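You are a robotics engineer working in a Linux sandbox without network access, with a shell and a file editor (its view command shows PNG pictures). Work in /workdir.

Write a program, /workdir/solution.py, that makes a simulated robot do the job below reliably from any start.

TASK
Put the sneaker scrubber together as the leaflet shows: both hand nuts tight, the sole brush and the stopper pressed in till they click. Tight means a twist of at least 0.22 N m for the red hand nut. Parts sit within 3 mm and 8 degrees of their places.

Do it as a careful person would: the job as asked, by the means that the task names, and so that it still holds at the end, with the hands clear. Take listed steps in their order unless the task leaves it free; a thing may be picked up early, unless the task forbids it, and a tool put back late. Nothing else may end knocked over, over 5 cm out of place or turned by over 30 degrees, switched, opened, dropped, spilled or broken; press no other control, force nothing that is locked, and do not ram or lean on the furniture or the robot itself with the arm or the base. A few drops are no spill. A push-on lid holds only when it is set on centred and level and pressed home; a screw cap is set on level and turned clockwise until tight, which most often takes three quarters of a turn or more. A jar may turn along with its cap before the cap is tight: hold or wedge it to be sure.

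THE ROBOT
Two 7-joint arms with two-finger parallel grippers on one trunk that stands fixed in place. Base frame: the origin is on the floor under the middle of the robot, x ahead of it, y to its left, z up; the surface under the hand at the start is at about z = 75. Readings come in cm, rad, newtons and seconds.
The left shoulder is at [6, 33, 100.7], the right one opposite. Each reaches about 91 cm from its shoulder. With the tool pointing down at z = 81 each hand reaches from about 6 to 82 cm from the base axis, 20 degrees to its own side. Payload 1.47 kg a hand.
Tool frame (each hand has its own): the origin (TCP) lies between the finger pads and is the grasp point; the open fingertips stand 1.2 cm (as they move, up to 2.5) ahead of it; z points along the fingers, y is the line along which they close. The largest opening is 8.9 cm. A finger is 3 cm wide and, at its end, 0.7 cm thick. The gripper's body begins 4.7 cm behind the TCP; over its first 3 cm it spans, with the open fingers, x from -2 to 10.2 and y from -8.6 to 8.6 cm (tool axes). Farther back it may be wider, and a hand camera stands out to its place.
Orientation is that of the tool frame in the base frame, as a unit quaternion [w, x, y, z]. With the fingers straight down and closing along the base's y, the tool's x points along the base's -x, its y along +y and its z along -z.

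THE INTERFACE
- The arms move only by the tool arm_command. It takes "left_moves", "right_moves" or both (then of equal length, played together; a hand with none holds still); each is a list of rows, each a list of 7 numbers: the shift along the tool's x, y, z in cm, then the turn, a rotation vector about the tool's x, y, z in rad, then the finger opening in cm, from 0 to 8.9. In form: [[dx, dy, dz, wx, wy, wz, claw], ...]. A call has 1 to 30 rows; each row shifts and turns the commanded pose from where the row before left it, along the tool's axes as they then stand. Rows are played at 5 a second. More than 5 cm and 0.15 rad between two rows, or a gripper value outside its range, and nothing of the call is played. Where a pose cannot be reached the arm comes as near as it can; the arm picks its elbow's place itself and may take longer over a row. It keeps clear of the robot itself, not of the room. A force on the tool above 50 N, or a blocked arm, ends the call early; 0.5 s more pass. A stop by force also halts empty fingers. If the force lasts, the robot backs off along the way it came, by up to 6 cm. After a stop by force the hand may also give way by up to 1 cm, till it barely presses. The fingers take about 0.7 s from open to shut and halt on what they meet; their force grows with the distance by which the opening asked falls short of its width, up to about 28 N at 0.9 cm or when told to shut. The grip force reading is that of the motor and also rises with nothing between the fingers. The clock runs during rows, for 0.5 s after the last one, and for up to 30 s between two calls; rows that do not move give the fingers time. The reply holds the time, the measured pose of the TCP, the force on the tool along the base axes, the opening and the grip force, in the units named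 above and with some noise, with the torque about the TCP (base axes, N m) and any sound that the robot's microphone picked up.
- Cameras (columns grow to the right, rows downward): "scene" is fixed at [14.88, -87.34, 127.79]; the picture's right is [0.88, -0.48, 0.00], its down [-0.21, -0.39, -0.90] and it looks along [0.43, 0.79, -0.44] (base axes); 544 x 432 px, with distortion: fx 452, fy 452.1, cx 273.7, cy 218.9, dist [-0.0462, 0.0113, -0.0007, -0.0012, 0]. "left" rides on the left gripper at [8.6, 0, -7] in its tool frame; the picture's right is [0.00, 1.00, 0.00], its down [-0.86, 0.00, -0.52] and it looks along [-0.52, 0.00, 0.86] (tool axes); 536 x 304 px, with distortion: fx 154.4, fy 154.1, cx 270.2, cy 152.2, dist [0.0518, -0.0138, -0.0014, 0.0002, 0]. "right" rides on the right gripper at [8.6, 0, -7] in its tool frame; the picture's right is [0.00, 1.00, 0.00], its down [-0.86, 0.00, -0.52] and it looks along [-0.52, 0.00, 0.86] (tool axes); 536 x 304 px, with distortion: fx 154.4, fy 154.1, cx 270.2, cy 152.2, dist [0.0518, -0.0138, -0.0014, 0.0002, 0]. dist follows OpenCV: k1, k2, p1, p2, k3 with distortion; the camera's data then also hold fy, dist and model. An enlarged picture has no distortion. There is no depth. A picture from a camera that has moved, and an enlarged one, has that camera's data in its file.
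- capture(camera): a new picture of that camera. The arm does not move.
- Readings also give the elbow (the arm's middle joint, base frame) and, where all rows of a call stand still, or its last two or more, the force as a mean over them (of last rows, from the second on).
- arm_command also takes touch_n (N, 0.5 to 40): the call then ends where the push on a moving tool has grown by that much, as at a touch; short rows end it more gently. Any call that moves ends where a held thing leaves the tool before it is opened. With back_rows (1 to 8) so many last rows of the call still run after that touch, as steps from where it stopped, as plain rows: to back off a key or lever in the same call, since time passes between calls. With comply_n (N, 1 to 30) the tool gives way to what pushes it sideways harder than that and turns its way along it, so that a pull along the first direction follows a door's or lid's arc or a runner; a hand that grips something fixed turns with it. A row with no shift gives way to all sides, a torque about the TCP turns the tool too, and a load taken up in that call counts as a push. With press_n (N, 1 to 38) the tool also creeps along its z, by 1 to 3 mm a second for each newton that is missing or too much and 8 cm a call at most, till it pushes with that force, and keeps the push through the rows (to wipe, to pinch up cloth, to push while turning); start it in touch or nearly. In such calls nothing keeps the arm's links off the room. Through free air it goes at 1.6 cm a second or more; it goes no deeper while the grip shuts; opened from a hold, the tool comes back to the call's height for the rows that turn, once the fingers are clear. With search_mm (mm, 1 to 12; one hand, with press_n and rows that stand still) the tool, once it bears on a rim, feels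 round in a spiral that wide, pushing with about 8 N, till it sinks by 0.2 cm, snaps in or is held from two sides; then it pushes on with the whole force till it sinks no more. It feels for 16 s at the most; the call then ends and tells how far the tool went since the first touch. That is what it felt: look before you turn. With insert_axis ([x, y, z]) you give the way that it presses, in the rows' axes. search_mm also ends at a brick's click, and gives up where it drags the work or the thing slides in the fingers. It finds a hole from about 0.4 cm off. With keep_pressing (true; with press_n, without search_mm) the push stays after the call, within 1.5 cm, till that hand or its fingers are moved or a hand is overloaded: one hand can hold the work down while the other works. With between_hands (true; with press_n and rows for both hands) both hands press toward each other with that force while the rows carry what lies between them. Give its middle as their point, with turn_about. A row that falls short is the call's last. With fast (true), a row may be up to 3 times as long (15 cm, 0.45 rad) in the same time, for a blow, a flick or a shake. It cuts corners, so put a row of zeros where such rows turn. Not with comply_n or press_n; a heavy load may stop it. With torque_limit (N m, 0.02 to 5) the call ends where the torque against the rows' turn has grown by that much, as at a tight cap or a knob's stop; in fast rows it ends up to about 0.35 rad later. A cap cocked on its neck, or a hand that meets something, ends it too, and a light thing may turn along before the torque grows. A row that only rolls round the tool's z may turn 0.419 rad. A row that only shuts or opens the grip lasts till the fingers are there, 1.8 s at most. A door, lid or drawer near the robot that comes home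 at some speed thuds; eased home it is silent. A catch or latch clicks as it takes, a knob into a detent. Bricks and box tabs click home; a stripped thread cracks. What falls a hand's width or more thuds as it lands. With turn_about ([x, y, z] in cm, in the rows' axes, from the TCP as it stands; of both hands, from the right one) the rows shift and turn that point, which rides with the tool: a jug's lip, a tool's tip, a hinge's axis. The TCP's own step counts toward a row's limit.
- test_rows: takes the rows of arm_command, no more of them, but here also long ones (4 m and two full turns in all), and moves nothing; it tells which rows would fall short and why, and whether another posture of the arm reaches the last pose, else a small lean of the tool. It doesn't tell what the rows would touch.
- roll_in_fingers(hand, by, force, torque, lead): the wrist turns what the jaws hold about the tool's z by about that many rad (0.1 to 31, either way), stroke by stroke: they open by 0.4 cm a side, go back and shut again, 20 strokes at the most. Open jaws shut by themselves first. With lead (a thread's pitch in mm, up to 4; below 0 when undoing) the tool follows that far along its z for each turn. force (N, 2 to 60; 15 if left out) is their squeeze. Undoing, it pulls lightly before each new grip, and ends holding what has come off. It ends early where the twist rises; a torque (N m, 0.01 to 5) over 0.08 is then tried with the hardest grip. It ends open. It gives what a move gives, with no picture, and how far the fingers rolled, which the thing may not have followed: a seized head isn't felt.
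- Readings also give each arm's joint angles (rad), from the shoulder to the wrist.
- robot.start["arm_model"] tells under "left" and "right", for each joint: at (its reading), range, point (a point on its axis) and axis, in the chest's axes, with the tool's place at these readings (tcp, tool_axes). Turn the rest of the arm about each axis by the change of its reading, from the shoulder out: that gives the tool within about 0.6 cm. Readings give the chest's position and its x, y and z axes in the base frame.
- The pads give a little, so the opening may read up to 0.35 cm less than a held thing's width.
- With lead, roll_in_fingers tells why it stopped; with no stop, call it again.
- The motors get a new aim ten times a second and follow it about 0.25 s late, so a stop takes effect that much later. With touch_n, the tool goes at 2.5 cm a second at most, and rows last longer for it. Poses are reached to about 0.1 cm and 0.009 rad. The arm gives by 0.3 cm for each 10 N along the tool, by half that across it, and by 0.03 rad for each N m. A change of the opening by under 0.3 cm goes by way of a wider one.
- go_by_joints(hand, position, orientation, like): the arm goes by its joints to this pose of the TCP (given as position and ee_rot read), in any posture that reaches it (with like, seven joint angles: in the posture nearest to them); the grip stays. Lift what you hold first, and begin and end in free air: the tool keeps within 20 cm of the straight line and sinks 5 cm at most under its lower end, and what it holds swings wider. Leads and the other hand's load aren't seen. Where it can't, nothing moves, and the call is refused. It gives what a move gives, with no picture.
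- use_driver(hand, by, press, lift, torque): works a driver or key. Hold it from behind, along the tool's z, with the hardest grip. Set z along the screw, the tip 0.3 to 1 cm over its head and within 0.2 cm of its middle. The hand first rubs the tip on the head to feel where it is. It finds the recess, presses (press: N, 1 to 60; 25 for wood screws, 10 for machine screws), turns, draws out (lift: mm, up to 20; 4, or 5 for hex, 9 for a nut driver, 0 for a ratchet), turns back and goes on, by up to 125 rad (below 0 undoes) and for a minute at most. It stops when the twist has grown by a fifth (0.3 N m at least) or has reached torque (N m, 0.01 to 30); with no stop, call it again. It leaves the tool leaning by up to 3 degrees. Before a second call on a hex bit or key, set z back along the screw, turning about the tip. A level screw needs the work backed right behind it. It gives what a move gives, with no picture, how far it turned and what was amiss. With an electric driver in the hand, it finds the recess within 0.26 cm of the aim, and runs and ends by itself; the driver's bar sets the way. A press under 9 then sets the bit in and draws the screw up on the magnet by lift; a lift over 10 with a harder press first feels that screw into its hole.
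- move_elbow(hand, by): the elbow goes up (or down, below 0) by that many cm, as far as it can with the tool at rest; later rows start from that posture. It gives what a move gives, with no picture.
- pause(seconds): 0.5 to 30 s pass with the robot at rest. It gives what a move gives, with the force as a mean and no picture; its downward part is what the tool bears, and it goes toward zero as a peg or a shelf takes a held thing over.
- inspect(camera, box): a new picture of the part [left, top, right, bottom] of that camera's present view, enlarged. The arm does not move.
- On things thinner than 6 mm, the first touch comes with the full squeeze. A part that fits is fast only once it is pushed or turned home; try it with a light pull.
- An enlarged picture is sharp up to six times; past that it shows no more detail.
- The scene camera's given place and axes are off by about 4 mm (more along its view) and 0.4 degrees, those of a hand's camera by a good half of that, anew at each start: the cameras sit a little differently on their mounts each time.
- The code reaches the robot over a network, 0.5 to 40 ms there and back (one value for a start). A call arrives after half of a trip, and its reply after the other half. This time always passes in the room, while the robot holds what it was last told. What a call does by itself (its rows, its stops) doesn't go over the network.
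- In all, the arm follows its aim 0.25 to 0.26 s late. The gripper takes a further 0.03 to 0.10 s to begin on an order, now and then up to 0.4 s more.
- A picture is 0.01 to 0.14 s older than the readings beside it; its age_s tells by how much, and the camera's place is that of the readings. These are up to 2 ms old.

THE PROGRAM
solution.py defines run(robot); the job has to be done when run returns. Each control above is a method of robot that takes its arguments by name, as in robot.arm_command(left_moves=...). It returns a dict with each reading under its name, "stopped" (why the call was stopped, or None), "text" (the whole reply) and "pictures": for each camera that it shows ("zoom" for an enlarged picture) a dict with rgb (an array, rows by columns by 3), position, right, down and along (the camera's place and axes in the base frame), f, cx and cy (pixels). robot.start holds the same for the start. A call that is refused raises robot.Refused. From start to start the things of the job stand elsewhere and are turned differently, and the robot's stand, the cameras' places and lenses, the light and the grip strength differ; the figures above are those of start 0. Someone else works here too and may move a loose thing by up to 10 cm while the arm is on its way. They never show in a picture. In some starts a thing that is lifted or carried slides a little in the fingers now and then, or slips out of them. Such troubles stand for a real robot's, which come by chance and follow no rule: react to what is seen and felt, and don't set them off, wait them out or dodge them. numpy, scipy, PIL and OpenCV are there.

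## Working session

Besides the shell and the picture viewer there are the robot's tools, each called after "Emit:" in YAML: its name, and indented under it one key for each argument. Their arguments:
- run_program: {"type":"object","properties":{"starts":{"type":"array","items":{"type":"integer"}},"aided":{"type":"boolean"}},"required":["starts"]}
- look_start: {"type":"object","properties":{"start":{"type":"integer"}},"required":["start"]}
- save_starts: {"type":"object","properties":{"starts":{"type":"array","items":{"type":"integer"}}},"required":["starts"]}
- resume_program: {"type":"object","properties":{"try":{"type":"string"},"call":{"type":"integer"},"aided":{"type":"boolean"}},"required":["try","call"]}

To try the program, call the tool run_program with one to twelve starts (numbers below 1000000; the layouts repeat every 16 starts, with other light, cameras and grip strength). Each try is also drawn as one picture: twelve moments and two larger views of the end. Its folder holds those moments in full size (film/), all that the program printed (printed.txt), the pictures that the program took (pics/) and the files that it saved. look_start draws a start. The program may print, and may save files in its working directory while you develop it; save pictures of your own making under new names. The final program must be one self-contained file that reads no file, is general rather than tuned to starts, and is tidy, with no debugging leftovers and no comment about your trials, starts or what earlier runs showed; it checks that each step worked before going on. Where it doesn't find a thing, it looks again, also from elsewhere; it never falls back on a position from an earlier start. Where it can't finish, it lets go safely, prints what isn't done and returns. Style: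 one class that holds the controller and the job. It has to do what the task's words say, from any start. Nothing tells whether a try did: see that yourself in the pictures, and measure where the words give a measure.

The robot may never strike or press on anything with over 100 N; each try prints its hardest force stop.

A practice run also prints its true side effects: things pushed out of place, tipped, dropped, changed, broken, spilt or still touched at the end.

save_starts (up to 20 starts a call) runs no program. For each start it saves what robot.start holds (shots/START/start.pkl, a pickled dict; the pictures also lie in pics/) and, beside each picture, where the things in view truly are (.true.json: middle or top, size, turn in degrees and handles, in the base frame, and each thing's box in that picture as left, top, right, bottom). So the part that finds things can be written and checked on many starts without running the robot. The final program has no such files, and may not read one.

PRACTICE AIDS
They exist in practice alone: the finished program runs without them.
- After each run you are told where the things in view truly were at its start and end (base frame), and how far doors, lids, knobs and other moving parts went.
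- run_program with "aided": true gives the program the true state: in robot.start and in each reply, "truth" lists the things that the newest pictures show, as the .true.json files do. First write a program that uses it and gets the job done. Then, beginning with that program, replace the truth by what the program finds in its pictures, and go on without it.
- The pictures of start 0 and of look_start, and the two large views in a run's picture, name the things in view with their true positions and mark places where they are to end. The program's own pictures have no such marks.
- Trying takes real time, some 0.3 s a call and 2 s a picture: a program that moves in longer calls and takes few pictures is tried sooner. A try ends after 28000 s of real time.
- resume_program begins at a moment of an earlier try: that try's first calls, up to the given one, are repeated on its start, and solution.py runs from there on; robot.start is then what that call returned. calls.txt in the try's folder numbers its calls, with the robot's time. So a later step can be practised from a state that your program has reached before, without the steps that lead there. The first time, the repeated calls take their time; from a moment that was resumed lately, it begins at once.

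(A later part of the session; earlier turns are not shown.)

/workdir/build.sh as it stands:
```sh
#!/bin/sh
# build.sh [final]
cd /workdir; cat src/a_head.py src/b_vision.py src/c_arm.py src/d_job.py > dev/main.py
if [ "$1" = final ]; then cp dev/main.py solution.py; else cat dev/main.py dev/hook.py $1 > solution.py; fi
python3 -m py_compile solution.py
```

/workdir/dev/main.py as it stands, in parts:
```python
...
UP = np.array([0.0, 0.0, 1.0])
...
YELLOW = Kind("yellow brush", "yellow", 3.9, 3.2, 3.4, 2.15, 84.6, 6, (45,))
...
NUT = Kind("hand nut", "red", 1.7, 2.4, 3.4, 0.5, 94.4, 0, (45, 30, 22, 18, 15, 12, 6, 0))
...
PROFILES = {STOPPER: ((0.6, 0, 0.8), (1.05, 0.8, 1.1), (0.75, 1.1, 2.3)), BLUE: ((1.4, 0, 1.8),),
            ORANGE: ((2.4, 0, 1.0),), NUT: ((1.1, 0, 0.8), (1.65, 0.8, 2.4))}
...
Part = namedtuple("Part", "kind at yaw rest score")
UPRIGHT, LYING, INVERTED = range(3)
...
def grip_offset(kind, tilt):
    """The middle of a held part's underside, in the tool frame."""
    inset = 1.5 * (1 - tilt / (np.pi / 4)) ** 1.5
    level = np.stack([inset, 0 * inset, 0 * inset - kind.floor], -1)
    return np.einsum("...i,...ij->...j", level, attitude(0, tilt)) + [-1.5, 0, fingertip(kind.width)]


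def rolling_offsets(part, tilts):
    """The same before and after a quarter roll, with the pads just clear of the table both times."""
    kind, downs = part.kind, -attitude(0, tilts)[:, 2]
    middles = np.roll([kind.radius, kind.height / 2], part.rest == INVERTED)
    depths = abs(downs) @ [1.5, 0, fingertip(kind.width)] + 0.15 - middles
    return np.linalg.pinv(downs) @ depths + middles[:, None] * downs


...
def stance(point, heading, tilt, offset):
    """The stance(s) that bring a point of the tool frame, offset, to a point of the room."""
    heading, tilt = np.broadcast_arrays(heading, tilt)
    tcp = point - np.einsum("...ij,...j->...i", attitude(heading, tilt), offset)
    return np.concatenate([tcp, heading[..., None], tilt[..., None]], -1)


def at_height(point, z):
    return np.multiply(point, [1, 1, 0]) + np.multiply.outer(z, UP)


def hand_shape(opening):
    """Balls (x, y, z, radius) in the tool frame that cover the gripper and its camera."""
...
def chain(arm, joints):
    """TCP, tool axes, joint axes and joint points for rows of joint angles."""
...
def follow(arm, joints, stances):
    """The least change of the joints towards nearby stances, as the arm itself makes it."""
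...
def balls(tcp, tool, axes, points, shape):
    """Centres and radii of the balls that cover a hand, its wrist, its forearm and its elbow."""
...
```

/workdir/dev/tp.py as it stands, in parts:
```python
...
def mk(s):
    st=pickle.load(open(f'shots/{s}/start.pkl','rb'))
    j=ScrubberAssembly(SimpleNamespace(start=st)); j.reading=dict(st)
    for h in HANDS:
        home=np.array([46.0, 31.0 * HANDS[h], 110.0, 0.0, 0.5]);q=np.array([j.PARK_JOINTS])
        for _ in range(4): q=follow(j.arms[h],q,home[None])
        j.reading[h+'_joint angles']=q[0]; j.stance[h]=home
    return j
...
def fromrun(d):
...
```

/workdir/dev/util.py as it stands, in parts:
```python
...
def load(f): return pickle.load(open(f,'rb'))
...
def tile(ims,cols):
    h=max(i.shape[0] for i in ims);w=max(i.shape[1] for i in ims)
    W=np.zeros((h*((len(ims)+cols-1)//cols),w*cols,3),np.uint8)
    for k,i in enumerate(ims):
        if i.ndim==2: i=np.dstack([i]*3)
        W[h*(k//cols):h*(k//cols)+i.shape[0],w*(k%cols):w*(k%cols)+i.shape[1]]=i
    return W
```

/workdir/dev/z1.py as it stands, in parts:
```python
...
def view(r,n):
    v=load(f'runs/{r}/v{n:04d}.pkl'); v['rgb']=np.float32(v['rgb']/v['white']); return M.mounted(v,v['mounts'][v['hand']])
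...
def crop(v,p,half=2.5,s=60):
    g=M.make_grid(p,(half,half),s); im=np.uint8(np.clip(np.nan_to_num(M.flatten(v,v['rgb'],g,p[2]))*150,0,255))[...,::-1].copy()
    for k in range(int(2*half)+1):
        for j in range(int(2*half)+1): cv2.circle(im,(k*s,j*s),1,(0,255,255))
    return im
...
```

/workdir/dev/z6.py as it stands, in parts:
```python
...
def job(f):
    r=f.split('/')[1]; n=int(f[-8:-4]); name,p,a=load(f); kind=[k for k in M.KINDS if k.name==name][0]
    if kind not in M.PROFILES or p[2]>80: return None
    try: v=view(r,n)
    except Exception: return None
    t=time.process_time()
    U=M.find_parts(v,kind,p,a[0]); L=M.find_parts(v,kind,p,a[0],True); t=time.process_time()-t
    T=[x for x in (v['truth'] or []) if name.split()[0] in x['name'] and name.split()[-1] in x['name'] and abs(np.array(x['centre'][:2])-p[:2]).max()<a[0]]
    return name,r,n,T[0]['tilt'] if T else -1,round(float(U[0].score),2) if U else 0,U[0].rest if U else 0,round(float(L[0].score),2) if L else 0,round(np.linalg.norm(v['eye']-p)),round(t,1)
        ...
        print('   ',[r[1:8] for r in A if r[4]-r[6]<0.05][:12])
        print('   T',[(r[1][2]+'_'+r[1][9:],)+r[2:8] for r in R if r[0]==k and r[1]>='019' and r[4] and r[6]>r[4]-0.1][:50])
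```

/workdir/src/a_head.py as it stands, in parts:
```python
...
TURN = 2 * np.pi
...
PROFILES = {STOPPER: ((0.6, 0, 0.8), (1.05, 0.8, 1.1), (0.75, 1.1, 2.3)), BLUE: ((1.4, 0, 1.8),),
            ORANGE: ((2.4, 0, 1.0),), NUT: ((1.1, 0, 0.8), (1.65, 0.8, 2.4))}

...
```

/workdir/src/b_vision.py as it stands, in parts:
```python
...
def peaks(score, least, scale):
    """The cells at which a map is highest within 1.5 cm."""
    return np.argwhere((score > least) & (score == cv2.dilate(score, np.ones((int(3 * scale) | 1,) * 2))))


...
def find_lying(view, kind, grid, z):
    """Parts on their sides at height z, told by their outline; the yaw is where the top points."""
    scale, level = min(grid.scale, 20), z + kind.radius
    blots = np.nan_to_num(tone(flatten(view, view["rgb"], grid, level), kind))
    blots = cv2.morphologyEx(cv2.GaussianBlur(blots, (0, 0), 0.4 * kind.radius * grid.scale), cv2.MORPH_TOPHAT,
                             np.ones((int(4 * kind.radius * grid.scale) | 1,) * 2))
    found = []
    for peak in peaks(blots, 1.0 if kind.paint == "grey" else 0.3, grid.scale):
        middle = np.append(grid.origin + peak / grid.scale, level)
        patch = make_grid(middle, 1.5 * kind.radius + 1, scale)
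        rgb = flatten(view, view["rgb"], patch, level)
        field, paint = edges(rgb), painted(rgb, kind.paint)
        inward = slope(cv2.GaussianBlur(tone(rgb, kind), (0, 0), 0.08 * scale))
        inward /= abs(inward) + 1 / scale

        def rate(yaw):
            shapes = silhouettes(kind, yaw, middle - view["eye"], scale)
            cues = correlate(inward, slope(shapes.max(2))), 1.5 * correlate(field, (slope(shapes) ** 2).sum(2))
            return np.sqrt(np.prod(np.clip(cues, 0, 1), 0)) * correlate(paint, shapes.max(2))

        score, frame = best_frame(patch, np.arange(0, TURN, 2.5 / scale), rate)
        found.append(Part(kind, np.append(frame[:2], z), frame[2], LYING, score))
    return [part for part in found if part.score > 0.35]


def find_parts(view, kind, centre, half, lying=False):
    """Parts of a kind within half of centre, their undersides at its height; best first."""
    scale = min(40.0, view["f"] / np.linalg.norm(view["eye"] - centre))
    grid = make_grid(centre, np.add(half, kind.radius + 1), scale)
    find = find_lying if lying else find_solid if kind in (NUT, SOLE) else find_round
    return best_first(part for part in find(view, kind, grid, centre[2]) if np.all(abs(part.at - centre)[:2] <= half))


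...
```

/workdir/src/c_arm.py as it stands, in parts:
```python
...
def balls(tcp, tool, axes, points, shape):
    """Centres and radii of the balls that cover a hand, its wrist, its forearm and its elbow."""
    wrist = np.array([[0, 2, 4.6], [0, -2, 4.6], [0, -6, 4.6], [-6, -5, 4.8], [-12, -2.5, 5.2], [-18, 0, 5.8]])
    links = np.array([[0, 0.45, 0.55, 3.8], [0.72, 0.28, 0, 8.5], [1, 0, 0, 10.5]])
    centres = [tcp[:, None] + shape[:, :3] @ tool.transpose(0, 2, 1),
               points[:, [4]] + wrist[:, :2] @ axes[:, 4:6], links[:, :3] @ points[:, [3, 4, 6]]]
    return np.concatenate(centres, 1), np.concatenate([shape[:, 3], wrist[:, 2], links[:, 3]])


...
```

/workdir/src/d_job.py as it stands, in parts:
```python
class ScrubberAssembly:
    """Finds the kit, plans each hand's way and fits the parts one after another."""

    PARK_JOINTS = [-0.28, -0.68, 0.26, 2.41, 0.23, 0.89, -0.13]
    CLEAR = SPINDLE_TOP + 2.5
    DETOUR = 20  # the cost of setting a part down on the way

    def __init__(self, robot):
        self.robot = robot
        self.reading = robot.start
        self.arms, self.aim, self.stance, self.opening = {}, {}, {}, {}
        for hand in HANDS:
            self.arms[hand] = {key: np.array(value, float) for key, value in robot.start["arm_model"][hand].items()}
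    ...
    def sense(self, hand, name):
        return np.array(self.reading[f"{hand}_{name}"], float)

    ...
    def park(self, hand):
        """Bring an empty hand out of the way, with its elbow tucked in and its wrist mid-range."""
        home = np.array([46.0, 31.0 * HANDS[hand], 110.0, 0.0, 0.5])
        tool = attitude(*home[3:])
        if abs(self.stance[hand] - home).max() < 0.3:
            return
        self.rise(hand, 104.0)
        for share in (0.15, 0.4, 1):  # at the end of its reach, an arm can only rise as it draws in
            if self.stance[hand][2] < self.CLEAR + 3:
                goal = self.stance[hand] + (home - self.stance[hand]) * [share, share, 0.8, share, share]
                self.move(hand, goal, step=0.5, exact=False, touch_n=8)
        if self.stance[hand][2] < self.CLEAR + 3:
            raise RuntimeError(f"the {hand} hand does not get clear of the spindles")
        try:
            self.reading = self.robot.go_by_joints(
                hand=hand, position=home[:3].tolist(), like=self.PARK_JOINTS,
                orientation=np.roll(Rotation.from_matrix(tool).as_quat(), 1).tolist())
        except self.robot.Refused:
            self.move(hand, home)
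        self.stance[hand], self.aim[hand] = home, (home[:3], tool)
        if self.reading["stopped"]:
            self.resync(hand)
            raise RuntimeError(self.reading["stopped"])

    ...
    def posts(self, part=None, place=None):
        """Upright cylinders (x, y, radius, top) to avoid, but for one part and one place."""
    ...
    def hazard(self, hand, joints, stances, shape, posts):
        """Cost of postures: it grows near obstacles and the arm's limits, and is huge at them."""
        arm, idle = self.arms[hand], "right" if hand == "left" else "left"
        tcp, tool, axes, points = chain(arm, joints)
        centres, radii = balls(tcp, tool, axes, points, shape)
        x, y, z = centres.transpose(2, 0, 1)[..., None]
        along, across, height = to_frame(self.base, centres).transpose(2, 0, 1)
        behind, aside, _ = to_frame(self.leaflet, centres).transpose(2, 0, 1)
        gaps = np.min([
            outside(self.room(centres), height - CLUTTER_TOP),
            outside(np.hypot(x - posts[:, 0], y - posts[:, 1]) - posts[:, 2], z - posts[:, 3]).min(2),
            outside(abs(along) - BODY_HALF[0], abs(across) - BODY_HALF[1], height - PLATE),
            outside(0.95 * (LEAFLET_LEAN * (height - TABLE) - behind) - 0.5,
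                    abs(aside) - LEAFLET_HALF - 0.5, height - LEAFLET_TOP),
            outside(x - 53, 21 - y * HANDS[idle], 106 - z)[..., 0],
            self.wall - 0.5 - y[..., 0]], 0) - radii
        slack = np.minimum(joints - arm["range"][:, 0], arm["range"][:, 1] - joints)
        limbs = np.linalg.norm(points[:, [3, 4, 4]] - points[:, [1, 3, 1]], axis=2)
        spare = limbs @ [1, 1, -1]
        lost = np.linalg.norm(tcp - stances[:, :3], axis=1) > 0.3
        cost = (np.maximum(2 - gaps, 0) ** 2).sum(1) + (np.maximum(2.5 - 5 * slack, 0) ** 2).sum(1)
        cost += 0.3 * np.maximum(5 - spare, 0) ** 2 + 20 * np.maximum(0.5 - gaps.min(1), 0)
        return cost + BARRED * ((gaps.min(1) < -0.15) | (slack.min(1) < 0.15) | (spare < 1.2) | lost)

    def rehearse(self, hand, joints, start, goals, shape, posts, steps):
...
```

Emit:
run_program:
  starts: [4,7,2]
  aided: true

```text
start 4: the program ran to its end; ended at 663 s after 364 calls; force stops 0; side effects: none; picture: runs/022_start4/film.png
truly, at the start (base frame, cm): scrubber base middle [55.0, 1.1, 85.0], turned -98.0 degrees; orange splash ring middle [31.8, -13.3, 75.5], turned 0.0 degrees; orange splash ring middle [60.3, 22.4, 75.5], turned -173.0 degrees; black brush middle [52.7, 33.7, 76.6], turned -28.0 degrees; black brush middle [46.0, -34.5, 76.6], turned -113.0 degrees; yellow brush middle [62.5, -23.6, 76.6], turned 96.0 degrees; yellow brush middle [79.3, 25.8, 76.6], turned -76.0 degrees; blue spacer middle [67.9, -0.4, 75.9], turned 148.0 degrees; blue spacer middle [60.4, -44.1, 75.9], turned 25.0 degrees; white brush middle [32.8, 27.9, 76.6], turned 16.0 degrees; white brush middle [50.1, -23.3, 76.6], turned -107.0 degrees; steel clamp ring middle [39.6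, -20.6, 75.4], turned -2.0 degrees; steel clamp ring middle [36.2, 16.9, 75.4], turned 97.0 degrees; red hand nut middle [42.7, 12.0, 76.2], turned -157.0 degrees; red hand nut middle [70.3, -34.5, 76.2], turned 62.0 degrees; green sole brush middle [38.8, 3.4, 76.5], turned -41.0 degrees
truly, at the end (base frame, cm): scrubber base middle [55.0, 1.1, 85.0], turned -98.0 degrees; orange splash ring middle [31.8, -13.3, 75.5], turned 0.0 degrees; orange splash ring middle [60.3, 22.4, 75.5], turned -173.0 degrees; black brush middle [52.7, 33.7, 76.6], turned -28.0 degrees; black brush middle [46.4, -35.2, 76.6], turned -118.0 degrees; yellow brush middle [62.5, -23.6, 76.6], turned 96.0 degrees; yellow brush middle [79.3, 25.8, 76.6], turned -76.0 degrees; blue spacer middle [67.9, -0.4, 75.9], turned 148.0 degrees; blue spacer middle [59.5, -47.1, 75.9], turned -47.0 degrees; white brush middle [32.8, 27.9, 76.6], turned 16.0 degrees; white brush middle [50.1, -23.3, 76.6], turned -107.0 degrees; steel clamp ring middle [39.6, -20.6, 75.4], turned -2.0 degrees; steel clamp ring middle [36.2, 16.9, 75.4], turned 97.0 degrees; red hand nut middle [38.3, -9.3, 76.7], turned 53.0 degrees; red hand nut middle [34.2, -39.1, 76.2], turned -15.0 degrees; green sole brush middle [38.6, 3.2, 76.5], turned -40.0 degrees
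  picked stopper rest 0 [ 34.76 -33.61] tilt 45 final
stopper: DROPPED
  picked stopper rest 0 [ 35.71 -37.96] tilt 45 final
stopper: DROPPED
  picked blue spacer rest 0 [ 60.42 -43.98] tilt 45 final
blue spacer: DROPPED
  picked blue spacer rest 0 [ 60.48 -45.65] tilt 45 final
blue spacer: DROPPED
  picked blue spacer rest 0 [ 59.15 -47.56] tilt 45 final
blue spacer: DROPPED
  picked hand nut rest 0 [ 70.2  -34.51] tilt 45 final
hand nut: DROPPED
  picked hand nut rest 1 [ 69.04 -34.68] tilt 8 detour
hand nut: it is not where it was
  picked hand nut rest 1 [ 38.67 -12.42] tilt 55 detour
  picked hand nut rest 0 [ 42.37 -28.27] tilt 45 final
hand nut: DROPPED
hand nut: it lies another way up than it seemed from afar
  picked hand nut rest 2 [ 41.76 -27.32] tilt -35 detour
  picked hand nut rest 1 [ 34.43 -33.2 ] tilt -25 detour
  picked hand nut rest 0 [ 35.22 -33.28] tilt 45 final
hand nut: DROPPED
  picked hand nut rest 0 [42.73 11.9 ] tilt 45 final
hand nut: DROPPED
  picked hand nut rest 0 [40.9   9.07] tilt 45 final
hand nut: DROPPED
  picked hand nut rest 1 [44.4  13.02] tilt -35 detour
  picked hand nut rest 0 [ 39.31 -10.44] tilt 45 final
hand nut: DROPPED

start 7: the program ran to its end; ended at 1281 s after 636 calls; force stops 0; side effects: none; picture: runs/022_start7/film.png
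truly, at the start (base frame, cm): scrubber base middle [48.5, -9.2, 85.0], turned -88.0 degrees; orange splash ring middle [31.5, -13.0, 75.5], turned 36.0 degrees; orange splash ring middle [72.6, 21.2, 75.5], turned 116.0 degrees; black brush middle [48.1, 15.7, 76.6], turned -92.0 degrees; black brush middle [33.2, -43.7, 76.6], turned 132.0 degrees; yellow brush middle [34.3, -24.9, 76.6], turned -57.0 degrees; yellow brush middle [40.0, 27.4, 76.6], turned -96.0 degrees; blue spacer middle [61.6, -7.3, 75.9], turned -19.0 degrees; blue spacer middle [61.9, -41.8, 75.9], turned 21.0 degrees; white brush middle [34.4, 9.7, 76.6], turned -83.0 degrees; white brush middle [50.9, -35.1, 76.6], turned 163.0 degrees; steel clamp ring middle [50.4, -47.1, 75.4], turned -94.0 degrees; steel clamp ring middle [53.0, 25.0, 75.4], turned -112.0 degrees; red hand nut middle [56.7, 13.0, 76.2], turned -45.0 degrees; red hand nut middle [62.4, -25.6, 76.2], turned -77.0 degrees; green sole brush middle [30.7, -3.1, 76.5], turned 54.0 degrees
truly, at the end (base frame, cm): scrubber base middle [48.5, -9.2, 85.0], turned -88.0 degrees; orange splash ring middle [31.5, -13.0, 75.5], turned 36.0 degrees; orange splash ring middle [72.6, 21.2, 75.5], turned 116.0 degrees; black brush middle [48.1, 15.6, 76.6], turned -92.0 degrees; black brush middle [33.0, -43.8, 76.6], turned 132.0 degrees; yellow brush middle [34.3, -24.9, 76.6], turned -57.0 degrees; yellow brush middle [40.0, 27.4, 76.6], turned -96.0 degrees; blue spacer middle [61.6, -7.3, 75.9], turned -19.0 degrees; blue spacer middle [46.9, -46.8, 76.4], turned -35.0 degrees; white brush middle [34.4, 9.7, 76.6], turned -83.0 degrees; white brush middle [50.9, -35.1, 76.6], turned 163.0 degrees; steel clamp ring middle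 [50.4, -47.1, 75.4], turned -94.0 degrees; steel clamp ring middle [53.0, 25.0, 75.4], turned -112.0 degrees; red hand nut middle [39.3, 18.4, 76.6], turned 134.0 degrees; red hand nut middle [38.9, -40.9, 76.2], turned -15.0 degrees; green sole brush middle [30.7, -3.1, 76.5], turned 54.0 degrees
  picked stopper rest 0 [32.49 17.82] tilt 45 final
stopper: DROPPED
  picked stopper rest 1 [30.13 13.12] tilt 15 detour
  picked stopper rest 1 [36.73 18.73] tilt -35 detour
stopper: it is not where it was
stopper: it is not where it was
stopper: it is not where it was
stopper: it is not where it was
stopper: it is not where it was
stopper: it is not where it was
  picked blue spacer rest 0 [ 61.9  -41.86] tilt 45 final
blue spacer: DROPPED
  picked blue spacer rest 1 [ 66.31 -39.99] tilt 55 detour
  picked blue spacer rest 0 [ 42.08 -39.49] tilt 45 final
blue spacer: DROPPED
  picked blue spacer rest 0 [ 41.37 -41.61] tilt 45 final
blue spacer: DROPPED
  picked hand nut rest 0 [ 62.4  -25.61] tilt 45 final
hand nut: DROPPED
  picked hand nut rest 1 [ 62.1  -26.91] tilt -35 detour
  picked hand nut rest 0 [ 42.22 -39.44] tilt 45 final
hand nut: DROPPED
hand nut: it is not where it was
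hand nut: it is not where it was
  picked hand nut rest 1 [ 40.95 -40.69] tilt 38 detour
  picked hand nut rest 1 [ 42.17 -39.47] tilt -25 detour
  picked hand nut rest 0 [ 42.13 -39.48] tilt 45 final
hand nut: DROPPED
hand nut: it lies another way up than it seemed from afar
  picked hand nut rest 0 [56.67 13.13] tilt 45 final
hand nut: DROPPED
  picked hand nut rest 1 [55.87 16.29] tilt 55 detour
  picked hand nut rest 0 [37.2  18.04] tilt 45 final
hand nut: DROPPED
hand nut: it is not where it was
  picked hand nut rest 1 [37.53 19.72] tilt 0 detour
  picked hand nut rest 1 [35.66 15.04] tilt 15 detour
  picked hand nut rest 1 [37.17 18.58] tilt -35 detour
hand nut: stopped in row 4 (left hand): the arm was blocked (forearm on something outside); the commanded pose is now the measured one
Clearing the hands: stopped in row 6 (left hand): the arm was blocked (forearm on something outside); the commanded pose is now the measured one
Clearing the hands: stopped in row 2 (left hand): the arm was blocked (forearm on something outside); the commanded pose is now the measured one
Clearing the hands: stopped in row 2 (left hand): the arm was blocked (forearm on something outside); the commanded pose is now the measured one
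hand nut: stopped in row 2 (left hand): the arm was blocked (forearm on something outside); the commanded pose is now the measured one
Clearing the hands: stopped in row 2 (left hand): the arm was blocked (forearm on something outside); the commanded pose is now the measured one

start 2: the program ran to its end; ended at 1019 s after 548 calls; force stops 0; side effects: scrub nut on the floor; picture: runs/022_start2/film.png
truly, at the start (base frame, cm): scrubber base middle [66.3, -7.2, 85.0], turned -93.0 degrees; orange splash ring middle [54.7, 7.6, 75.5], turned -103.0 degrees; orange splash ring middle [59.3, 38.8, 75.5], turned -178.0 degrees; black brush middle [59.4, 22.5, 76.6], turned -111.0 degrees; black brush middle [55.0, -29.3, 76.6], turned 11.0 degrees; yellow brush middle [39.0, -16.1, 76.6], turned 95.0 degrees; yellow brush middle [45.7, 41.1, 76.6], turned 79.0 degrees; blue spacer middle [37.2, 19.6, 75.9], turned -134.0 degrees; blue spacer middle [73.1, -29.1, 75.9], turned -45.0 degrees; white brush middle [45.9, 22.3, 76.6], turned -80.0 degrees; white brush middle [42.5, -38.0, 76.6], turned -11.0 degrees; steel clamp ring middle [50.1, -5.9, 75.4], turned -24.0 degrees; steel clamp ring middle [72.0, 32.5, 75.4], turned 120.0 degrees; red hand nut middle [41.5, 30.7, 76.2], turned -6.0 degrees; red hand nut middle [55.0, -19.3, 76.2], turned -105.0 degrees; green sole brush middle [42.4, 5.8, 76.5], turned 68.0 degrees
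truly, at the end (base frame, cm): scrubber base middle [66.3, -7.2, 85.0], turned -93.0 degrees; orange splash ring middle [54.7, 7.6, 75.5], turned -103.0 degrees; orange splash ring middle [59.3, 38.8, 75.5], turned -178.0 degrees; black brush middle [59.4, 22.5, 76.6], turned -111.0 degrees; black brush middle [55.0, -29.3, 76.6], turned 11.0 degrees; yellow brush middle [39.0, -16.1, 76.6], turned 95.0 degrees; yellow brush middle [45.7, 41.1, 76.6], turned 79.0 degrees; blue spacer middle [37.2, 19.6, 75.9], turned -134.0 degrees; blue spacer middle [67.4, -31.3, 75.9], turned -102.0 degrees; white brush middle [46.2, 22.0, 76.6], turned -81.0 degrees; white brush middle [42.5, -38.0, 76.6], turned -11.0 degrees; steel clamp ring middle [50.1, -5.9, 75.4], turned -24.0 degrees; steel clamp ring middle [72.0, 32.5, 75.4], turned 120.0 degrees; red hand nut middle [31.4, 41.1, 1.2], turned 162.0 degrees; red hand nut middle [50.7, -16.4, 76.2], turned -166.0 degrees; green sole brush middle [42.4, 5.8, 76.5], turned 68.0 degrees
  picked stopper rest 0 [ 53.84 -11.75] tilt 45 final
stopper: DROPPED
  picked stopper rest 0 [ 51.04 -10.34] tilt 45 final
stopper: DROPPED
  picked blue spacer rest 0 [ 73.03 -29.09] tilt 45 final
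blue spacer: DROPPED
  picked blue spacer rest 0 [ 75.19 -28.48] tilt 45 final
blue spacer: DROPPED
  picked blue spacer rest 0 [ 71.44 -30.54] tilt 45 final
blue spacer: DROPPED
  picked hand nut rest 0 [ 54.91 -19.21] tilt 45 final
hand nut: DROPPED
hand nut: it lies another way up than it seemed from afar
  picked hand nut rest 2 [ 57.13 -19.86] tilt -35 detour
  picked hand nut rest 1 [ 48.24 -14.94] tilt -35 detour
  picked hand nut rest 0 [ 48.59 -15.29] tilt 45 final
hand nut: DROPPED
hand nut: it is not where it was
hand nut: it is not where it was
  picked hand nut rest 1 [ 51.33 -21.43] tilt 0 detour
hand nut: it is not where it was
  picked hand nut rest 0 [41.58 30.72] tilt 45 final
hand nut: DROPPED
  picked hand nut rest 0 [42.08 25.9 ] tilt 22 final
hand nut: DROPPED
hand nut: it is not where it was
  picked hand nut rest 1 [ 48.79 -14.95] tilt 55 detour
  picked hand nut rest 0 [ 49.11 -15.23] tilt 45 final
hand nut: DROPPED
```

```bash
cd /workdir; F() { grep -v "fit_base\|^.*\[('" | cut -c1-200; }; F < runs/022_start7/log.txt | grep -B6 -A5 -m1 "not where"; echo; F < runs/022_start7/log.txt | grep -B4 -A5 -m1 "blocked"; echo; for s in 4 7 2; do F < runs/022_start$s/log.txt | grep -B2 -A1 "not where" | grep -A2 "spot hand nut"; done
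```

```text
  215.1 #106 TRUTH []
  232.4 #115   spot stopper [38.79 13.01 75.  ] NONE
  244.7 #119   spot stopper [39.12 13.34 75.  ] [-0.09  0.    0.  ] yaw 265.0 score 0.47 LYING
  244.7 #120   spot stopper [36.85 13.44 75.  ] NONE
  253.8 #122 route stopper left cost 64.9 tilt/pick/put [  8.  40. -50.] ('DETOUR', array([37.2 , 18.51,  0.  ]))
  259.1 #124   spot stopper [39.03 13.34 75.  ] NONE
  259.1 #124 !!! SETBACK in install it is not where it was [3.12, 8.89]
  266.2 #128 TRUTH []
  268.5 #132   spot stopper [38.44 12.51 75.  ] NONE
  280.6 #136   spot stopper [38.18 12.37 75.  ] NONE
  280.6 #137   spot stopper [23.7 21.  75. ] NONE
  293.0 #141   spot stopper [23.82 22.2  75.  ] NONE

 1241.6 #620   spot hand nut [37.12 18.64 75.  ] [ 0.   -0.09  0.  ] yaw 193.4 score 0.62 LYING
 1245.4 #622 route hand nut left cost 62.4 tilt/pick/put [ -35. -155.   -5.] ('DETOUR', array([ 32.86, -12.98,   0.  ]))
 1252.8 #624   spot hand nut [37.12 18.54 75.  ] [0.05 0.04 0.  ] yaw 200.5 score 0.45 LYING
 1252.8 #625 route hand nut left cost 42.8 tilt/pick/put [ -35. -155.   -5.] ('DETOUR', array([ 32.86, -12.98,   0.  ]))
 1268.6 #630    > arm_command ['the left forearm leant on something, up to 33 N', 'hardest press of base, trunk or arm so far: 33 N', 'stopped in row 4 (left hand): the arm was blocked (forearm on som
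 1271.8 #630 !!! SETBACK in install stopped in row 4 (left hand): the arm was blocked (forearm on something outside); the commanded pose is now the measured one [3.51, 5.14]
 1271.8 #631    > arm_command ['the left forearm leant on something, up to 70 N', 'hardest press of base, trunk or arm so far: 68 N', 'stopped in row 6 (left hand): the arm was blocked (forearm on som
 1274.1 #632    > arm_command ['hardest press of base, trunk or arm so far: 68 N']
 1275.0 #633    > arm_command ['the left forearm leant on something, up to 31 N', 'hardest press of base, trunk or arm so far: 68 N', 'stopped in row 2 (left hand): the arm was blocked (forearm on som
 1275.9 #634    > arm_command ['the left forearm leant on something, up to 59 N', 'hardest press of base, trunk or arm so far: 68 N', 'stopped in row 2 (left hand): the arm was blocked (forearm on som

  315.6 #177   spot hand nut [ 38.6  -12.42  75.  ] NONE
  315.6 #177 !!! SETBACK in install it is not where it was [8.87, 4.72]
  322.2 #181 TRUTH [([42.7, 12.0, 76.2], 0), ([38.6, -12.4, 76.7], 90)]
  865.3 #422   spot hand nut [ 40.79 -40.7   75.  ] NONE
  865.3 #422 !!! SETBACK in install it is not where it was [3.43, 4.67]
  871.5 #426 TRUTH [([56.7, 13.0, 76.2], 0), ([40.8, -40.7, 76.7], 90)]
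--
  881.4 #434   spot hand nut [ 40.78 -40.74  75.  ] NONE
  881.4 #434 !!! SETBACK in install it is not where it was [3.43, 4.7]
  885.7 #438 TRUTH [([56.7, 13.0, 76.2], 0), ([40.8, -40.7, 76.7], 90)]
--
 1146.3 #572   spot hand nut [37.44 19.69 75.  ] NONE
 1146.3 #572 !!! SETBACK in install it is not where it was [4.76, 5.14]
 1151.4 #576 TRUTH [([37.5, 19.6, 76.7], 90), ([38.9, -40.9, 76.2], 180)]
  442.1 #231   spot hand nut [ 51.26 -21.47  75.  ] NONE
  442.1 #231 !!! SETBACK in install it is not where it was [8.87, 4.67]
  447.1 #235 TRUTH [([41.5, 30.7, 76.2], 0), ([51.3, -21.4, 76.7], 90)]
--
  457.9 #243   spot hand nut [ 51.34 -21.37  75.  ] NONE
  457.9 #243 !!! SETBACK in install it is not where it was [8.87, 4.63]
  464.0 #247 TRUTH [([41.5, 30.7, 76.2], 0), ([51.3, -21.4, 76.7], 90)]
--
  519.9 #275   spot hand nut [ 48.73 -14.96  75.  ] NONE
  519.9 #275 !!! SETBACK in install it is not where it was [8.87, 4.73]
  526.5 #279 TRUTH [([41.5, 30.7, 76.2], 0), ([48.8, -15.0, 76.7], 90)]
--
  714.0 #385   spot hand nut [ 48.81 -14.96  75.  ] NONE
  714.0 #385 !!! SETBACK in install it is not where it was [8.86, 4.68]
  720.3 #389 TRUTH [([31.4, 41.1, 1.2], 180), ([48.8, -15.0, 76.7], 90)]
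```

```bash
cd /workdir; cat > dev/z9.py <<'E'
from dev.tp import *
j=fromrun('runs/014_start23'); h='left'; arm=j.arms[h]
p=Part(NUT._replace(floor=.15),np.array([37.17,18.58,75]),np.radians(200),LYING,.5)
T=np.radians([-35,55]); O=rolling_offsets(p,T)
over=stance(at_height(p.at,97.5),np.radians(-155),0.25,O[0]); low=stance(p.at+4*UP,np.radians(-155),T[0],O[0]); above=stance(np.array([32.86,-12.98,97.5]),np.radians(-5),T[1],O[1])
print(arm['range'].T)
for seq in ((over,low,over,above),(over,above)):
  q=j.sense(h,'joint angles')[None]; s=j.stance[h]
  for g in seq:
    for k,x in enumerate(np.linspace(s,g,31)[1:]):
        q=follow(arm,q,x[None])
        if k==29 or (g is above and k%5==4): C,R=balls(*chain(arm,q),hand_shape(5)); print(k,q[0],C[0,-1].round(),(C[0,:,1]+R).max().round(),j.hazard(h,q,x[None],hand_shape(5),j.posts()[-2:]))
    s=g
  print()
E
python3 -m dev.z9; python3 -m dev.show 022_start7 3 0.7 119 124 422 572 022_start2:231 022_start4:177
```

```text
[[-3.05 -2.02 -3.05 -0.05 -3.05 -1.66 -3.05]
 [ 3.05  2.06  3.05  3.16  3.05  3.11  3.05]]
29 [ 0.46 -0.28 -0.14  2.19  0.13  1.41 -2.42] [  4.  35. 130.] 45.0 [0.]
29 [-0.04 -0.32  0.73  2.88 -1.    0.4  -1.11] [  1.  29. 130.] 40.0 [1.18]
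29 [ 0.45 -0.28 -0.14  2.19  0.13  1.41 -2.42] [  4.  35. 130.] 45.0 [0.]
4 [ 0.44 -0.29 -0.09  2.24  0.33  1.33 -2.01] [  3.  35. 130.] 45.0 [0.]
9 [ 0.45 -0.39 -0.01  2.39  0.53  1.11 -1.63] [  0.  36. 130.] 46.0 [0.5]
14 [ 0.47 -0.5   0.17  2.57  0.75  0.75 -1.24] [ -3.  37. 129.] 47.0 [4.27]
19 [ 0.43 -0.53  0.53  2.66  0.86  0.31 -0.71] [ -5.  35. 128.] 46.0 [0.]
24 [-0.08 -0.74  1.22  2.57  0.72  0.21  0.11] [-12.  27. 124.] 37.0 [0.]
29 [-0.39 -1.25  1.44  2.23  0.64  0.65  0.75] [-18.  18. 111.] 28.0 [1.74]

29 [ 0.46 -0.28 -0.14  2.19  0.13  1.41 -2.42] [  4.  35. 130.] 45.0 [0.]
4 [ 0.45 -0.29 -0.1   2.24  0.33  1.33 -2.01] [  3.  35. 130.] 45.0 [0.]
9 [ 0.45 -0.39 -0.01  2.39  0.53  1.11 -1.63] [  0.  36. 130.] 46.0 [0.53]
14 [ 0.47 -0.5   0.16  2.57  0.75  0.75 -1.24] [ -3.  37. 129.] 47.0 [4.89]
19 [ 0.43 -0.52  0.53  2.66  0.86  0.3  -0.71] [ -5.  35. 128.] 46.0 [0.01]
24 [-0.08 -0.73  1.22  2.57  0.72  0.21  0.11] [-12.  27. 124.] 37.0 [0.]
29 [-0.39 -1.25  1.44  2.23  0.64  0.65  0.75] [-18.  18. 111.] 28.0 [1.73]
```

View /workdir/m1.png

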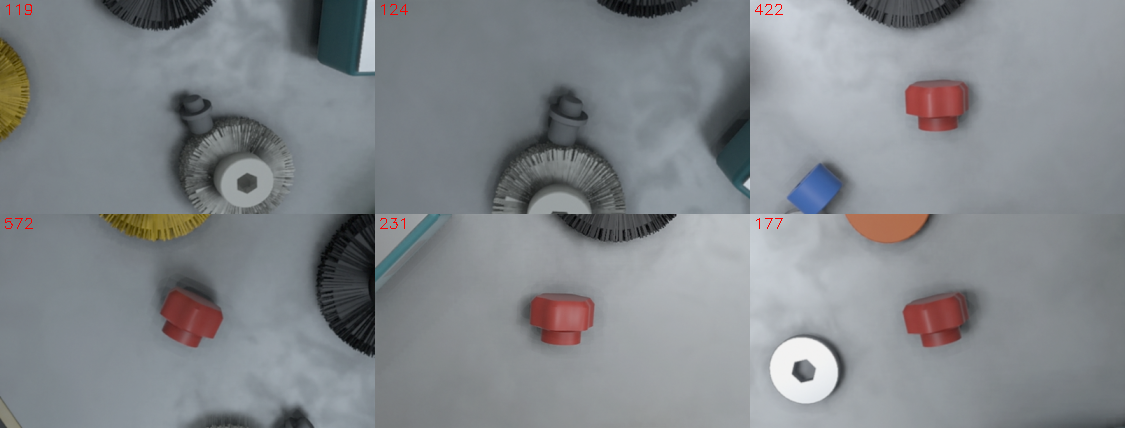

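```bash
cd /workdir; cat > dev/z8.py <<'E'
from dev.z1 import *
import re,inspect
src=inspect.getsource(M.find_lying).replace('part.score > 0.35','part.score > 0.1'); exec(src,M.__dict__)
C=[('022_start7',422),('022_start7',434),('022_start7',572),('022_start7',624),('022_start7',620),('022_start2',231),('022_start2',275),('022_start2',385),('022_start4',177),('021_start4',170),('021_start4',177),('021_start4',185),('020_start7',384)]
for prof in (((1.1,0,.8),(1.65,.8,2.4)),((1.1,0,.8),(1.65,.8,2.1),(1.35,2.1,2.4)),((1.1,0,.8),(1.6,.8,2.25)),((1.1,0,.7),(1.65,.7,2.2))):
    M.PROFILES[M.NUT]=prof; o=[]
    for r,n in C:
        v=view(r,n); _,p,a=load(f'runs/{r}/s{n:04d}.pkl'); F=M.find_parts(v,M.NUT,p,a[0],True); o.append((len(F),round(float(F[0].score),2)) if F else None)
    print(o)
ims=[]
for r,n in C[3:8]:
    v=view(r,n); _,p,a=load(f'runs/{r}/s{n:04d}.pkl'); print((p-v['eye']).round()); ims.append(crop(v,p+1.65*M.UP,2.5,44))
cv2.imwrite('m1.png',tile(ims,5))
E
python3 -m dev.z8
```

```text
[(1, 0.4), (1, 0.4), (1, 0.37), (1, 0.45), (1, 0.62), (1, 0.37), (1, 0.38), (1, 0.39), (1, 0.37), (1, 0.43), (1, 0.46), (1, 0.56), (1, 0.56)]
[(1, 0.42), (1, 0.39), (1, 0.43), (1, 0.47), (1, 0.5), (1, 0.4), (1, 0.41), (1, 0.42), (1, 0.4), (1, 0.44), (1, 0.47), (1, 0.45), (1, 0.54)]
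[(1, 0.54), (1, 0.53), (1, 0.56), (1, 0.56), (1, 0.59), (1, 0.43), (1, 0.49), (1, 0.51), (1, 0.46), (1, 0.56), (1, 0.54), (1, 0.53), (1, 0.55)]
[(1, 0.49), (1, 0.5), (1, 0.45), (1, 0.51), (1, 0.55), (1, 0.41), (1, 0.44), (1, 0.47), (1, 0.43), (1, 0.58), (1, 0.55), (1, 0.52), (1, 0.45)]
[  5.   2. -35.]
[ -1.   0. -42.]
[ -4.   4. -35.]
[  5.   2. -35.]
[  6.  -1. -35.]
```

```bash
cd /workdir; export OMP_NUM_THREADS=1; python3 - <<'E'
import sys; sys.path.insert(0,'.')
from dev.ed import *
sub('src/a_head.py',("(1.65, 0.8, 2.4)","(1.6, 0.8, 2.25)"))
sub('src/b_vision.py',("min(grid.scale, 20), z","min(grid.scale, 21 / kind.radius), z"),("np.arange(0, TURN, 2.5 / scale)","np.arange(0, TURN, 2.6 / scale / kind.radius)"))
sub('src/c_arm.py',("[0.72, 0.28, 0, 8.5], [1, 0, 0, 10.5]","[0.72, 0.28, 0, 9.5], [1, 0, 0, 12]"))
sub('dev/z8.py',("for prof in (((1.1,0,.8),(1.65,.8,2.4)),((1.1,0,.8),(1.65,.8,2.1),(1.35,2.1,2.4)),((1.1,0,.8),(1.6,.8,2.25)),((1.1,0,.7),(1.65,.7,2.2))):","for prof in [M.PROFILES[M.NUT]]:"))
sub('dev/z6.py',("    t=time.process_time()\n","    t=time.process_time()\n    if np.linalg.norm(v['eye']-p)<22: return None\n"),("        print('   T',[(r[1][2]+'_'+r[1][9:],)+r[2:8] for r in R if r[0]==k and r[1]>='019' and r[4] and r[6]>r[4]-0.1][:50])","        print('   lying',sorted((r[6],r[4]) for r in R if r[0]==k and 85<r[3]<95)[:12], [r[1:8] for r in R if r[0]==k and ((85<r[3]<95 and r[4]>r[6]-.05) or (r[3] in (0,180) and r[6]>r[4]-.05))])"))
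E
./build.sh; python3 -m dev.z8 | head -1; python3 -m dev.z6; python3 -m dev.tp $(cat dev/RUNS) | cut -c1-330
```

```text
[(1, 0.53), (1, 0.56), (1, 0.51), (1, 0.57), (1, 0.6), (1, 0.51), (1, 0.49), (1, 0.49), (1, 0.48), (1, 0.59), (1, 0.59), (1, 0.61), (1, 0.58)]
Still running in the background as job /tmp/bash_jobs.1000/cfacf169cbb9 (pid 6455).
```

```bash
cat /tmp/bash_jobs.1000/cfacf169cbb9/stdout /tmp/bash_jobs.1000/cfacf169cbb9/stderr; ps aux --sort=-%cpu | head -5 | cut -c1-150
```

```text
[(1, 0.53), (1, 0.56), (1, 0.51), (1, 0.57), (1, 0.6), (1, 0.51), (1, 0.49), (1, 0.49), (1, 0.48), (1, 0.59), (1, 0.59), (1, 0.61), (1, 0.58)]
blue spacer 45 upright [0.62  0.629 0.634 0.65 ] margin [0.28  0.306 0.63  0.65 ] inv 0 cpu [0.4 0.4]
    []
   lying [(0.65, 0.25), (0.67, 0.26), (0.68, 0.25), (0.69, 0.27)] []
hand nut 39 upright [0.77  0.77  0.788 0.84 ] margin [0.77  0.77  0.788 0.84 ] inv 0 cpu [0.4 0.4]
    []
   lying [(0.48, 0), (0.49, 0), (0.49, 0), (0.49, 0), (0.5, 0), (0.51, 0), (0.51, 0), (0.51, 0.27), (0.53, 0), (0.54, 0.32), (0.56, 0), (0.56, 0.28)] []
orange ring 48 upright [0.67 0.67 0.69 0.7 ] margin [0.67 0.67 0.69 0.7 ] inv 0 cpu [0.3 0.4]
    []
   lying [] []
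stopper 25 upright [0.56  0.565 0.574 0.6  ] margin [0.16 0.16 0.16 0.19] inv 0 cpu [  2.9 121. ]
    []
   lying [] []
USER       PID %CPU %MEM    VSZ   RSS TTY      STAT START   TIME COMMAND
root         1  0.3  0.3  66204 13608 ?        S<Ll 13:24   2:04 /process_api --firecracker-init --addr 0.0.0.0:2024 --max-ws-buffer-size 32768 --bloc
root      3503  0.3  0.0      0     0 ?        I    16:52   1:21 [kdamond.0]
```

```bash
cd /workdir; export OMP_NUM_THREADS=1; python3 - <<'E'
import sys; sys.path.insert(0,'.')
from dev.ed import *
sub('src/b_vision.py',('''    return np.argwhere((score > least) & (score == cv2.dilate(score, np.ones((int(3 * scale) | 1,) * 2))))''','''    crests = (score > least) & (score == cv2.dilate(score, np.ones((int(3 * scale) | 1,) * 2)))
    return np.int32(cv2.connectedComponentsWithStats(np.uint8(crests))[3][1:, ::-1])'''))
E
./build.sh; python3 - <<'E'
from dev.z6 import *
R=sorted(load('/tmp/z6.pkl'),key=lambda r:-r[-1])[:4]
for r in R: print(r,job(f'runs/{r[1]}/s{r[2]:04d}.pkl'))
E
sleep 200; tail -16 /tmp/bash_jobs.1000/cfacf169cbb9/stdout
```

```text
('stopper', '014_start30', 46, -1, 0.6, 0, 0.41, 27, 121.0) ('stopper', '014_start30', 46, -1, 0.6, 0, 0.41, 27, 3.6)
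('stopper', '017_start30', 46, -1, 0.61, 0, 0.42, 27, 119.2) ('stopper', '017_start30', 46, -1, 0.61, 0, 0.42, 27, 3.5)
('stopper', '017_start22', 46, -1, 0.62, 0, 0.36, 27, 117.5) ('stopper', '017_start22', 46, -1, 0.62, 0, 0.36, 27, 3.0)
('stopper', '016_start30', 46, -1, 0.59, 0, 0.41, 27, 115.0) ('stopper', '016_start30', 46, -1, 0.59, 0, 0.41, 27, 2.9)
_start16 16 48.0 sole r 6 [30 68 -5]; hand r -0 [30 15 15]; scr r [ 25  75 -45]; scr r [ 35  75 -15] 7
_start33 16 52.0 sole l 7 [30 22  6]; scr r [ 25  75 -45]; scr l [ 15  30 -90] 7
_start18 16 53.0 scr r [   0   60 -120]; scr r [ 35  90 -30] 6
_start19 16 49.0 scr r [   0   60 -120]; scr r [ 35  90 -30] 6
_start36 16 53.0 blue l 8 [22  5 58]; scr r [   0   75 -105]; scr l [   0    0 -180] 6
_start37 16 48.5 stop l 5 [ 30 -60 -60]; scr r [   0   60 -120]; scr l [   0  -15 -195] 7
_start22 16 48.0 scr r [   0   60 -120]; scr r [   0   75 -105] 7
_start23 16 48.0 blue r 5 [ 35  95 144]; scr r [   0   60 -120]; scr r [   0   75 -105] 7
_start24 16 48.5 scr r [   0   60 -120]; scr r [   0   75 -105] 7
_start25 16 49.0 blue r 7 [ 22 -25  10]; scr r [   0   60 -120]; scr l [   0  -15 -195] 8
_start26 16 48.0 scr r [ 35  90 -30]; scr r [ 15  75 -45] 8
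_start27 16 53.0 blue r 20 [18  5 -7]; hand r 3 [22 15 15]; scr r [ 15  75 -45]; scr l [ 15  30 -90] 7
_start28 16 48.0 blue r 6 [15 50 52]; hand r 6 [18 40 40]; scr r [   0   75 -105]; scr r [   0   60 -120] 8
_start29 16 48.0 stop r 6 [ 30   5 -25]; yell NONE [74.67 36.11]; scr r [   0   60 -120]; scr r [ 35  90 -30] 7
_start30 16 48.0 blue l 1 [ 35 -45 -96]; hand r 21 [12 40 40]; scr r [   0   60 -120]; scr r [ 35  90 -30] 7
_start31 16 48.0 hand r 26 [18 30  0]; scr r [   0   60 -120]; scr r [   0   75 -105] 7
```

```bash
cd /workdir; export OMP_NUM_THREADS=1; python3 - <<'E'
import sys; sys.path.insert(0,'.')
from dev.ed import *
sub('src/c_arm.py',("[0.72, 0.28, 0, 9.5], [1, 0, 0, 12]","[0.72, 0.28, 0, 8.5], [1, 0, 0, 10.5]"))
sub(J,('''np.maximum(0.5 - gaps.min(1), 0)
''','''np.maximum(0.5 - gaps.min(1), 0)
        cost += 3 * np.maximum(3.5 - gaps[:, -1], 0) ** 2  # the elbow's way is the least certain
'''))
E
./build.sh; python3 -m dev.tp $(cat dev/RUNS) | sed 's/; scr[^;]*//g' | cut -c1-330
```

```text
_start16 16 48.0 sole r 6 [30 68 -5]; hand r -0 [30 15 15]
_start33 16 52.0 sole l 7 [30 22  6]
_start18 16 53.0 scr r [   0   60 -120]
_start19 16 49.0 scr r [   0   60 -120]
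_start36 16 53.0 blue l 8 [22  5 58]
_start37 16 48.5 stop l 5 [ 30 -60 -60]
_start22 16 48.0 scr r [   0   60 -120]
_start23 16 48.0 blue r 5 [ 35  95 144]
_start24 16 48.5 scr r [   0   60 -120]
_start25 16 49.0 blue r 7 [ 22 -25  10]
_start26 16 48.0 scr r [ 35  90 -30]
_start27 16 53.0 blue r 20 [18  5 -7]; hand r 3 [22 15 15]
_start28 16 48.0 blue r 6 [15 50 52]; hand r 6 [18 40 40]
_start29 16 48.0 stop r 6 [ 30   5 -25]; yell l 52 [ 45   0 -16]
_start30 16 48.0 blue l 2 [ 35 -50 -41]; hand r 21 [12 40 40]
_start31 16 48.0 hand r 26 [18 30  0]
```

```bash
cd /workdir; export OMP_NUM_THREADS=1; grep -n "route yellow" -A1 runs/018_start29/log.txt | cut -c1-150 | head; cat > dev/z9.py <<'E'
from dev.tp import *
j=fromrun('runs/018_start29'); h='left'; arm=j.arms[h]
for like in ([-0.28, -0.68, 0.26, 2.41, 0.23, 0.89, -0.13],[-0.45, -0.68, 0.45, 2.41, 0.4, 0.89, -0.2],[-0.6, -0.75, 0.65, 2.41, 0.55, 0.89, -0.25],[-0.8, -0.85, 0.85, 2.41, 0.7, 0.89, -0.3]):
    q=np.array([like])
    for _ in range(4): q=follow(arm,q,j.stance[h][None])
    o=f'{q[0]} elbow {chain(arm,q)[3][0,3].round()}: '
    for at in ([74.7,36.1,75],[79,26,75],[80,36,75],[60,41,75],[46,41,75],[35,40,75]):
        best=[]
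        for hd in (-20,-10,0,10,20,30,45):
            g=stance(np.array(at,float),np.radians(hd),np.pi/4,grip_offset(YELLOW,np.pi/4)); ov=g+[0,0,22.5,0,0]; qq=q; ym=0
            for x in np.vstack([np.linspace(j.stance[h],ov,11),np.linspace(ov,g,6)]):
                qq=follow(arm,qq,x[None]); C,R=balls(*chain(arm,qq),hand_shape(5)); ym=max(ym,(C[0,-8:,1]+R[-8:]).max())
            best.append((round(ym,1),hd))
        o+=f'{min(best)[0]}@{min(best)[1]} '
    print(o)
E
python3 -m dev.z9
```

```text
64:  276.1 #170 route yellow brush right cost 0.4 tilt/pick/put [ 45. -70. -34.] 
65-  279.2 #172   spot yellow brush [ 48.55 -29.93  75.  ] [-0.05 -0.    0.  ] yaw -9.0 score 0.68
66:  279.2 #173 route yellow brush right cost -0.4 tilt/pick/put [ 45. -70. -35.] 
67-  282.1 #175   spot yellow brush [ 48.5  -29.93  75.  ] [-0.11  0.01  0.  ] yaw -8.7 score 0.64
--
76:  309.5 #192 route yellow brush left cost 3.8 tilt/pick/put [ 45.   0. -15.] 
77-  312.3 #194   spot yellow brush [74.67 36.1  75.  ] [-0.12  0.04  0.  ] yaw -17.3 score 0.63
78:  312.3 #195 route yellow brush left cost 1.3 tilt/pick/put [45. 45. 29.] 
79-  316.1 #197   spot yellow brush [74.55 36.14 75.  ] [-0.05  0.03  0.  ] yaw -16.4 score 0.58
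[-0.28 -0.68  0.26  2.41  0.23  0.89 -0.13] elbow [ -7.  28. 127.]: 46.6@0 45.8@-10 47.4@0 46.2@0 48.2@45 48.1@45 
[-0.46 -0.72  0.4   2.41  0.38  0.93 -0.24] elbow [ -7.  24. 126.]: 39.7@45 38.4@45 49.5@0 46.4@45 45.5@45 45.6@20 
[-0.62 -0.76  0.5   2.4   0.51  0.98 -0.35] elbow [ -6.  21. 125.]: 39.3@45 39.3@20 39.3@45 43.7@45 42.5@45 42.6@45 
[-0.78 -0.83  0.59  2.38  0.64  1.04 -0.45] elbow [ -5.  18. 124.]: 40.2@20 40.2@0 40.2@10 42.1@45 42.3@45 41.1@45 
```

```bash
cd /workdir; export OMP_NUM_THREADS=1; python3 - <<'E'
import sys; sys.path.insert(0,'.')
from dev.ed import *
sub(J,('''    PARK_JOINTS = [-0.28, -0.68, 0.26, 2.41, 0.23, 0.89, -0.13]
''','''    PARK_JOINTS = {"left": [-0.54, -0.74, 0.45, 2.41, 0.44, 0.95, -0.29],
                   "right": [-0.28, -0.68, 0.26, 2.41, 0.23, 0.89, -0.13]}
'''),('like=self.PARK_JOINTS,','like=self.PARK_JOINTS[hand],'))
sub('dev/tp.py',('j.PARK_JOINTS]','j.PARK_JOINTS[h]]'))
E
./build.sh; (python3 -m dev.moved 8 $(cat dev/RUNS) > /tmp/moved.txt &) ; python3 -m dev.tp $(cat dev/RUNS) | sed 's/; scr r[^;]*//g' | cut -c1-330; sleep 60; cut -c1-170 /tmp/moved.txt
```

```text
_start16 16 48.0 sole r 6 [30 68 -5]; hand r -0 [30 15 15]
_start33 16 52.0 sole l 7 [30 22  6]; scr l [ 15  45 -75] 8
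_start18 16 53.0 scr r [   0   60 -120]
_start19 16 49.0 oran l 58 [ 45 -85 -70]; stee l 13 [30 30 28]; scr l [ 15  45 -75] 7
_start36 16 53.0 blue r 9 [ 22 -40  13]; scr l [   0   60 -120] 7
_start37 16 48.5 stop l 5 [ 30 -70 -70]; oran l 18 [45 45 -8]; stee l 6 [ 30 -80 -75]; scr l [   0   75 -105] 7
_start22 16 48.0 scr r [   0   60 -120]
_start23 16 48.0 oran NONE [72.69 21.11]; blue r 5 [ 35  95 144]
_start24 16 48.5 scr r [   0   60 -120]
_start25 16 49.0 blue r 7 [ 22 -25  10]; scr l [  0  90 -90] 7
_start26 16 48.0 oran NONE [80.66 21.02]
_start27 16 53.0 blue r 20 [18  5 -7]; hand r 3 [22 15 15]; scr l [ 15  45 -75] 7
_start28 16 48.0 blue r 6 [15 50 52]; hand r 6 [18 40 40]
_start29 16 48.0 stop r 6 [ 30   5 -25]; oran l 107 [  45  -80 -106]
_start30 16 48.0 blue l 3 [28 25 34]; hand r 21 [12 40 40]
_start31 16 48.0 hand r 26 [18 30  0]
   detour 16 sole brush [ 58.18 -12.33] -> [ 51.78 -13.61] 21 [32]
   detour 23 blue spacer [ 57.42 -15.09] -> [ 32.89 -12.97] 76 []
25 blue spacer [ 70.01 -17.2 ] base [61.02 -5.99  4.71] leaf [80.5  -6.   -0.08] gap 1.1
1 128
```

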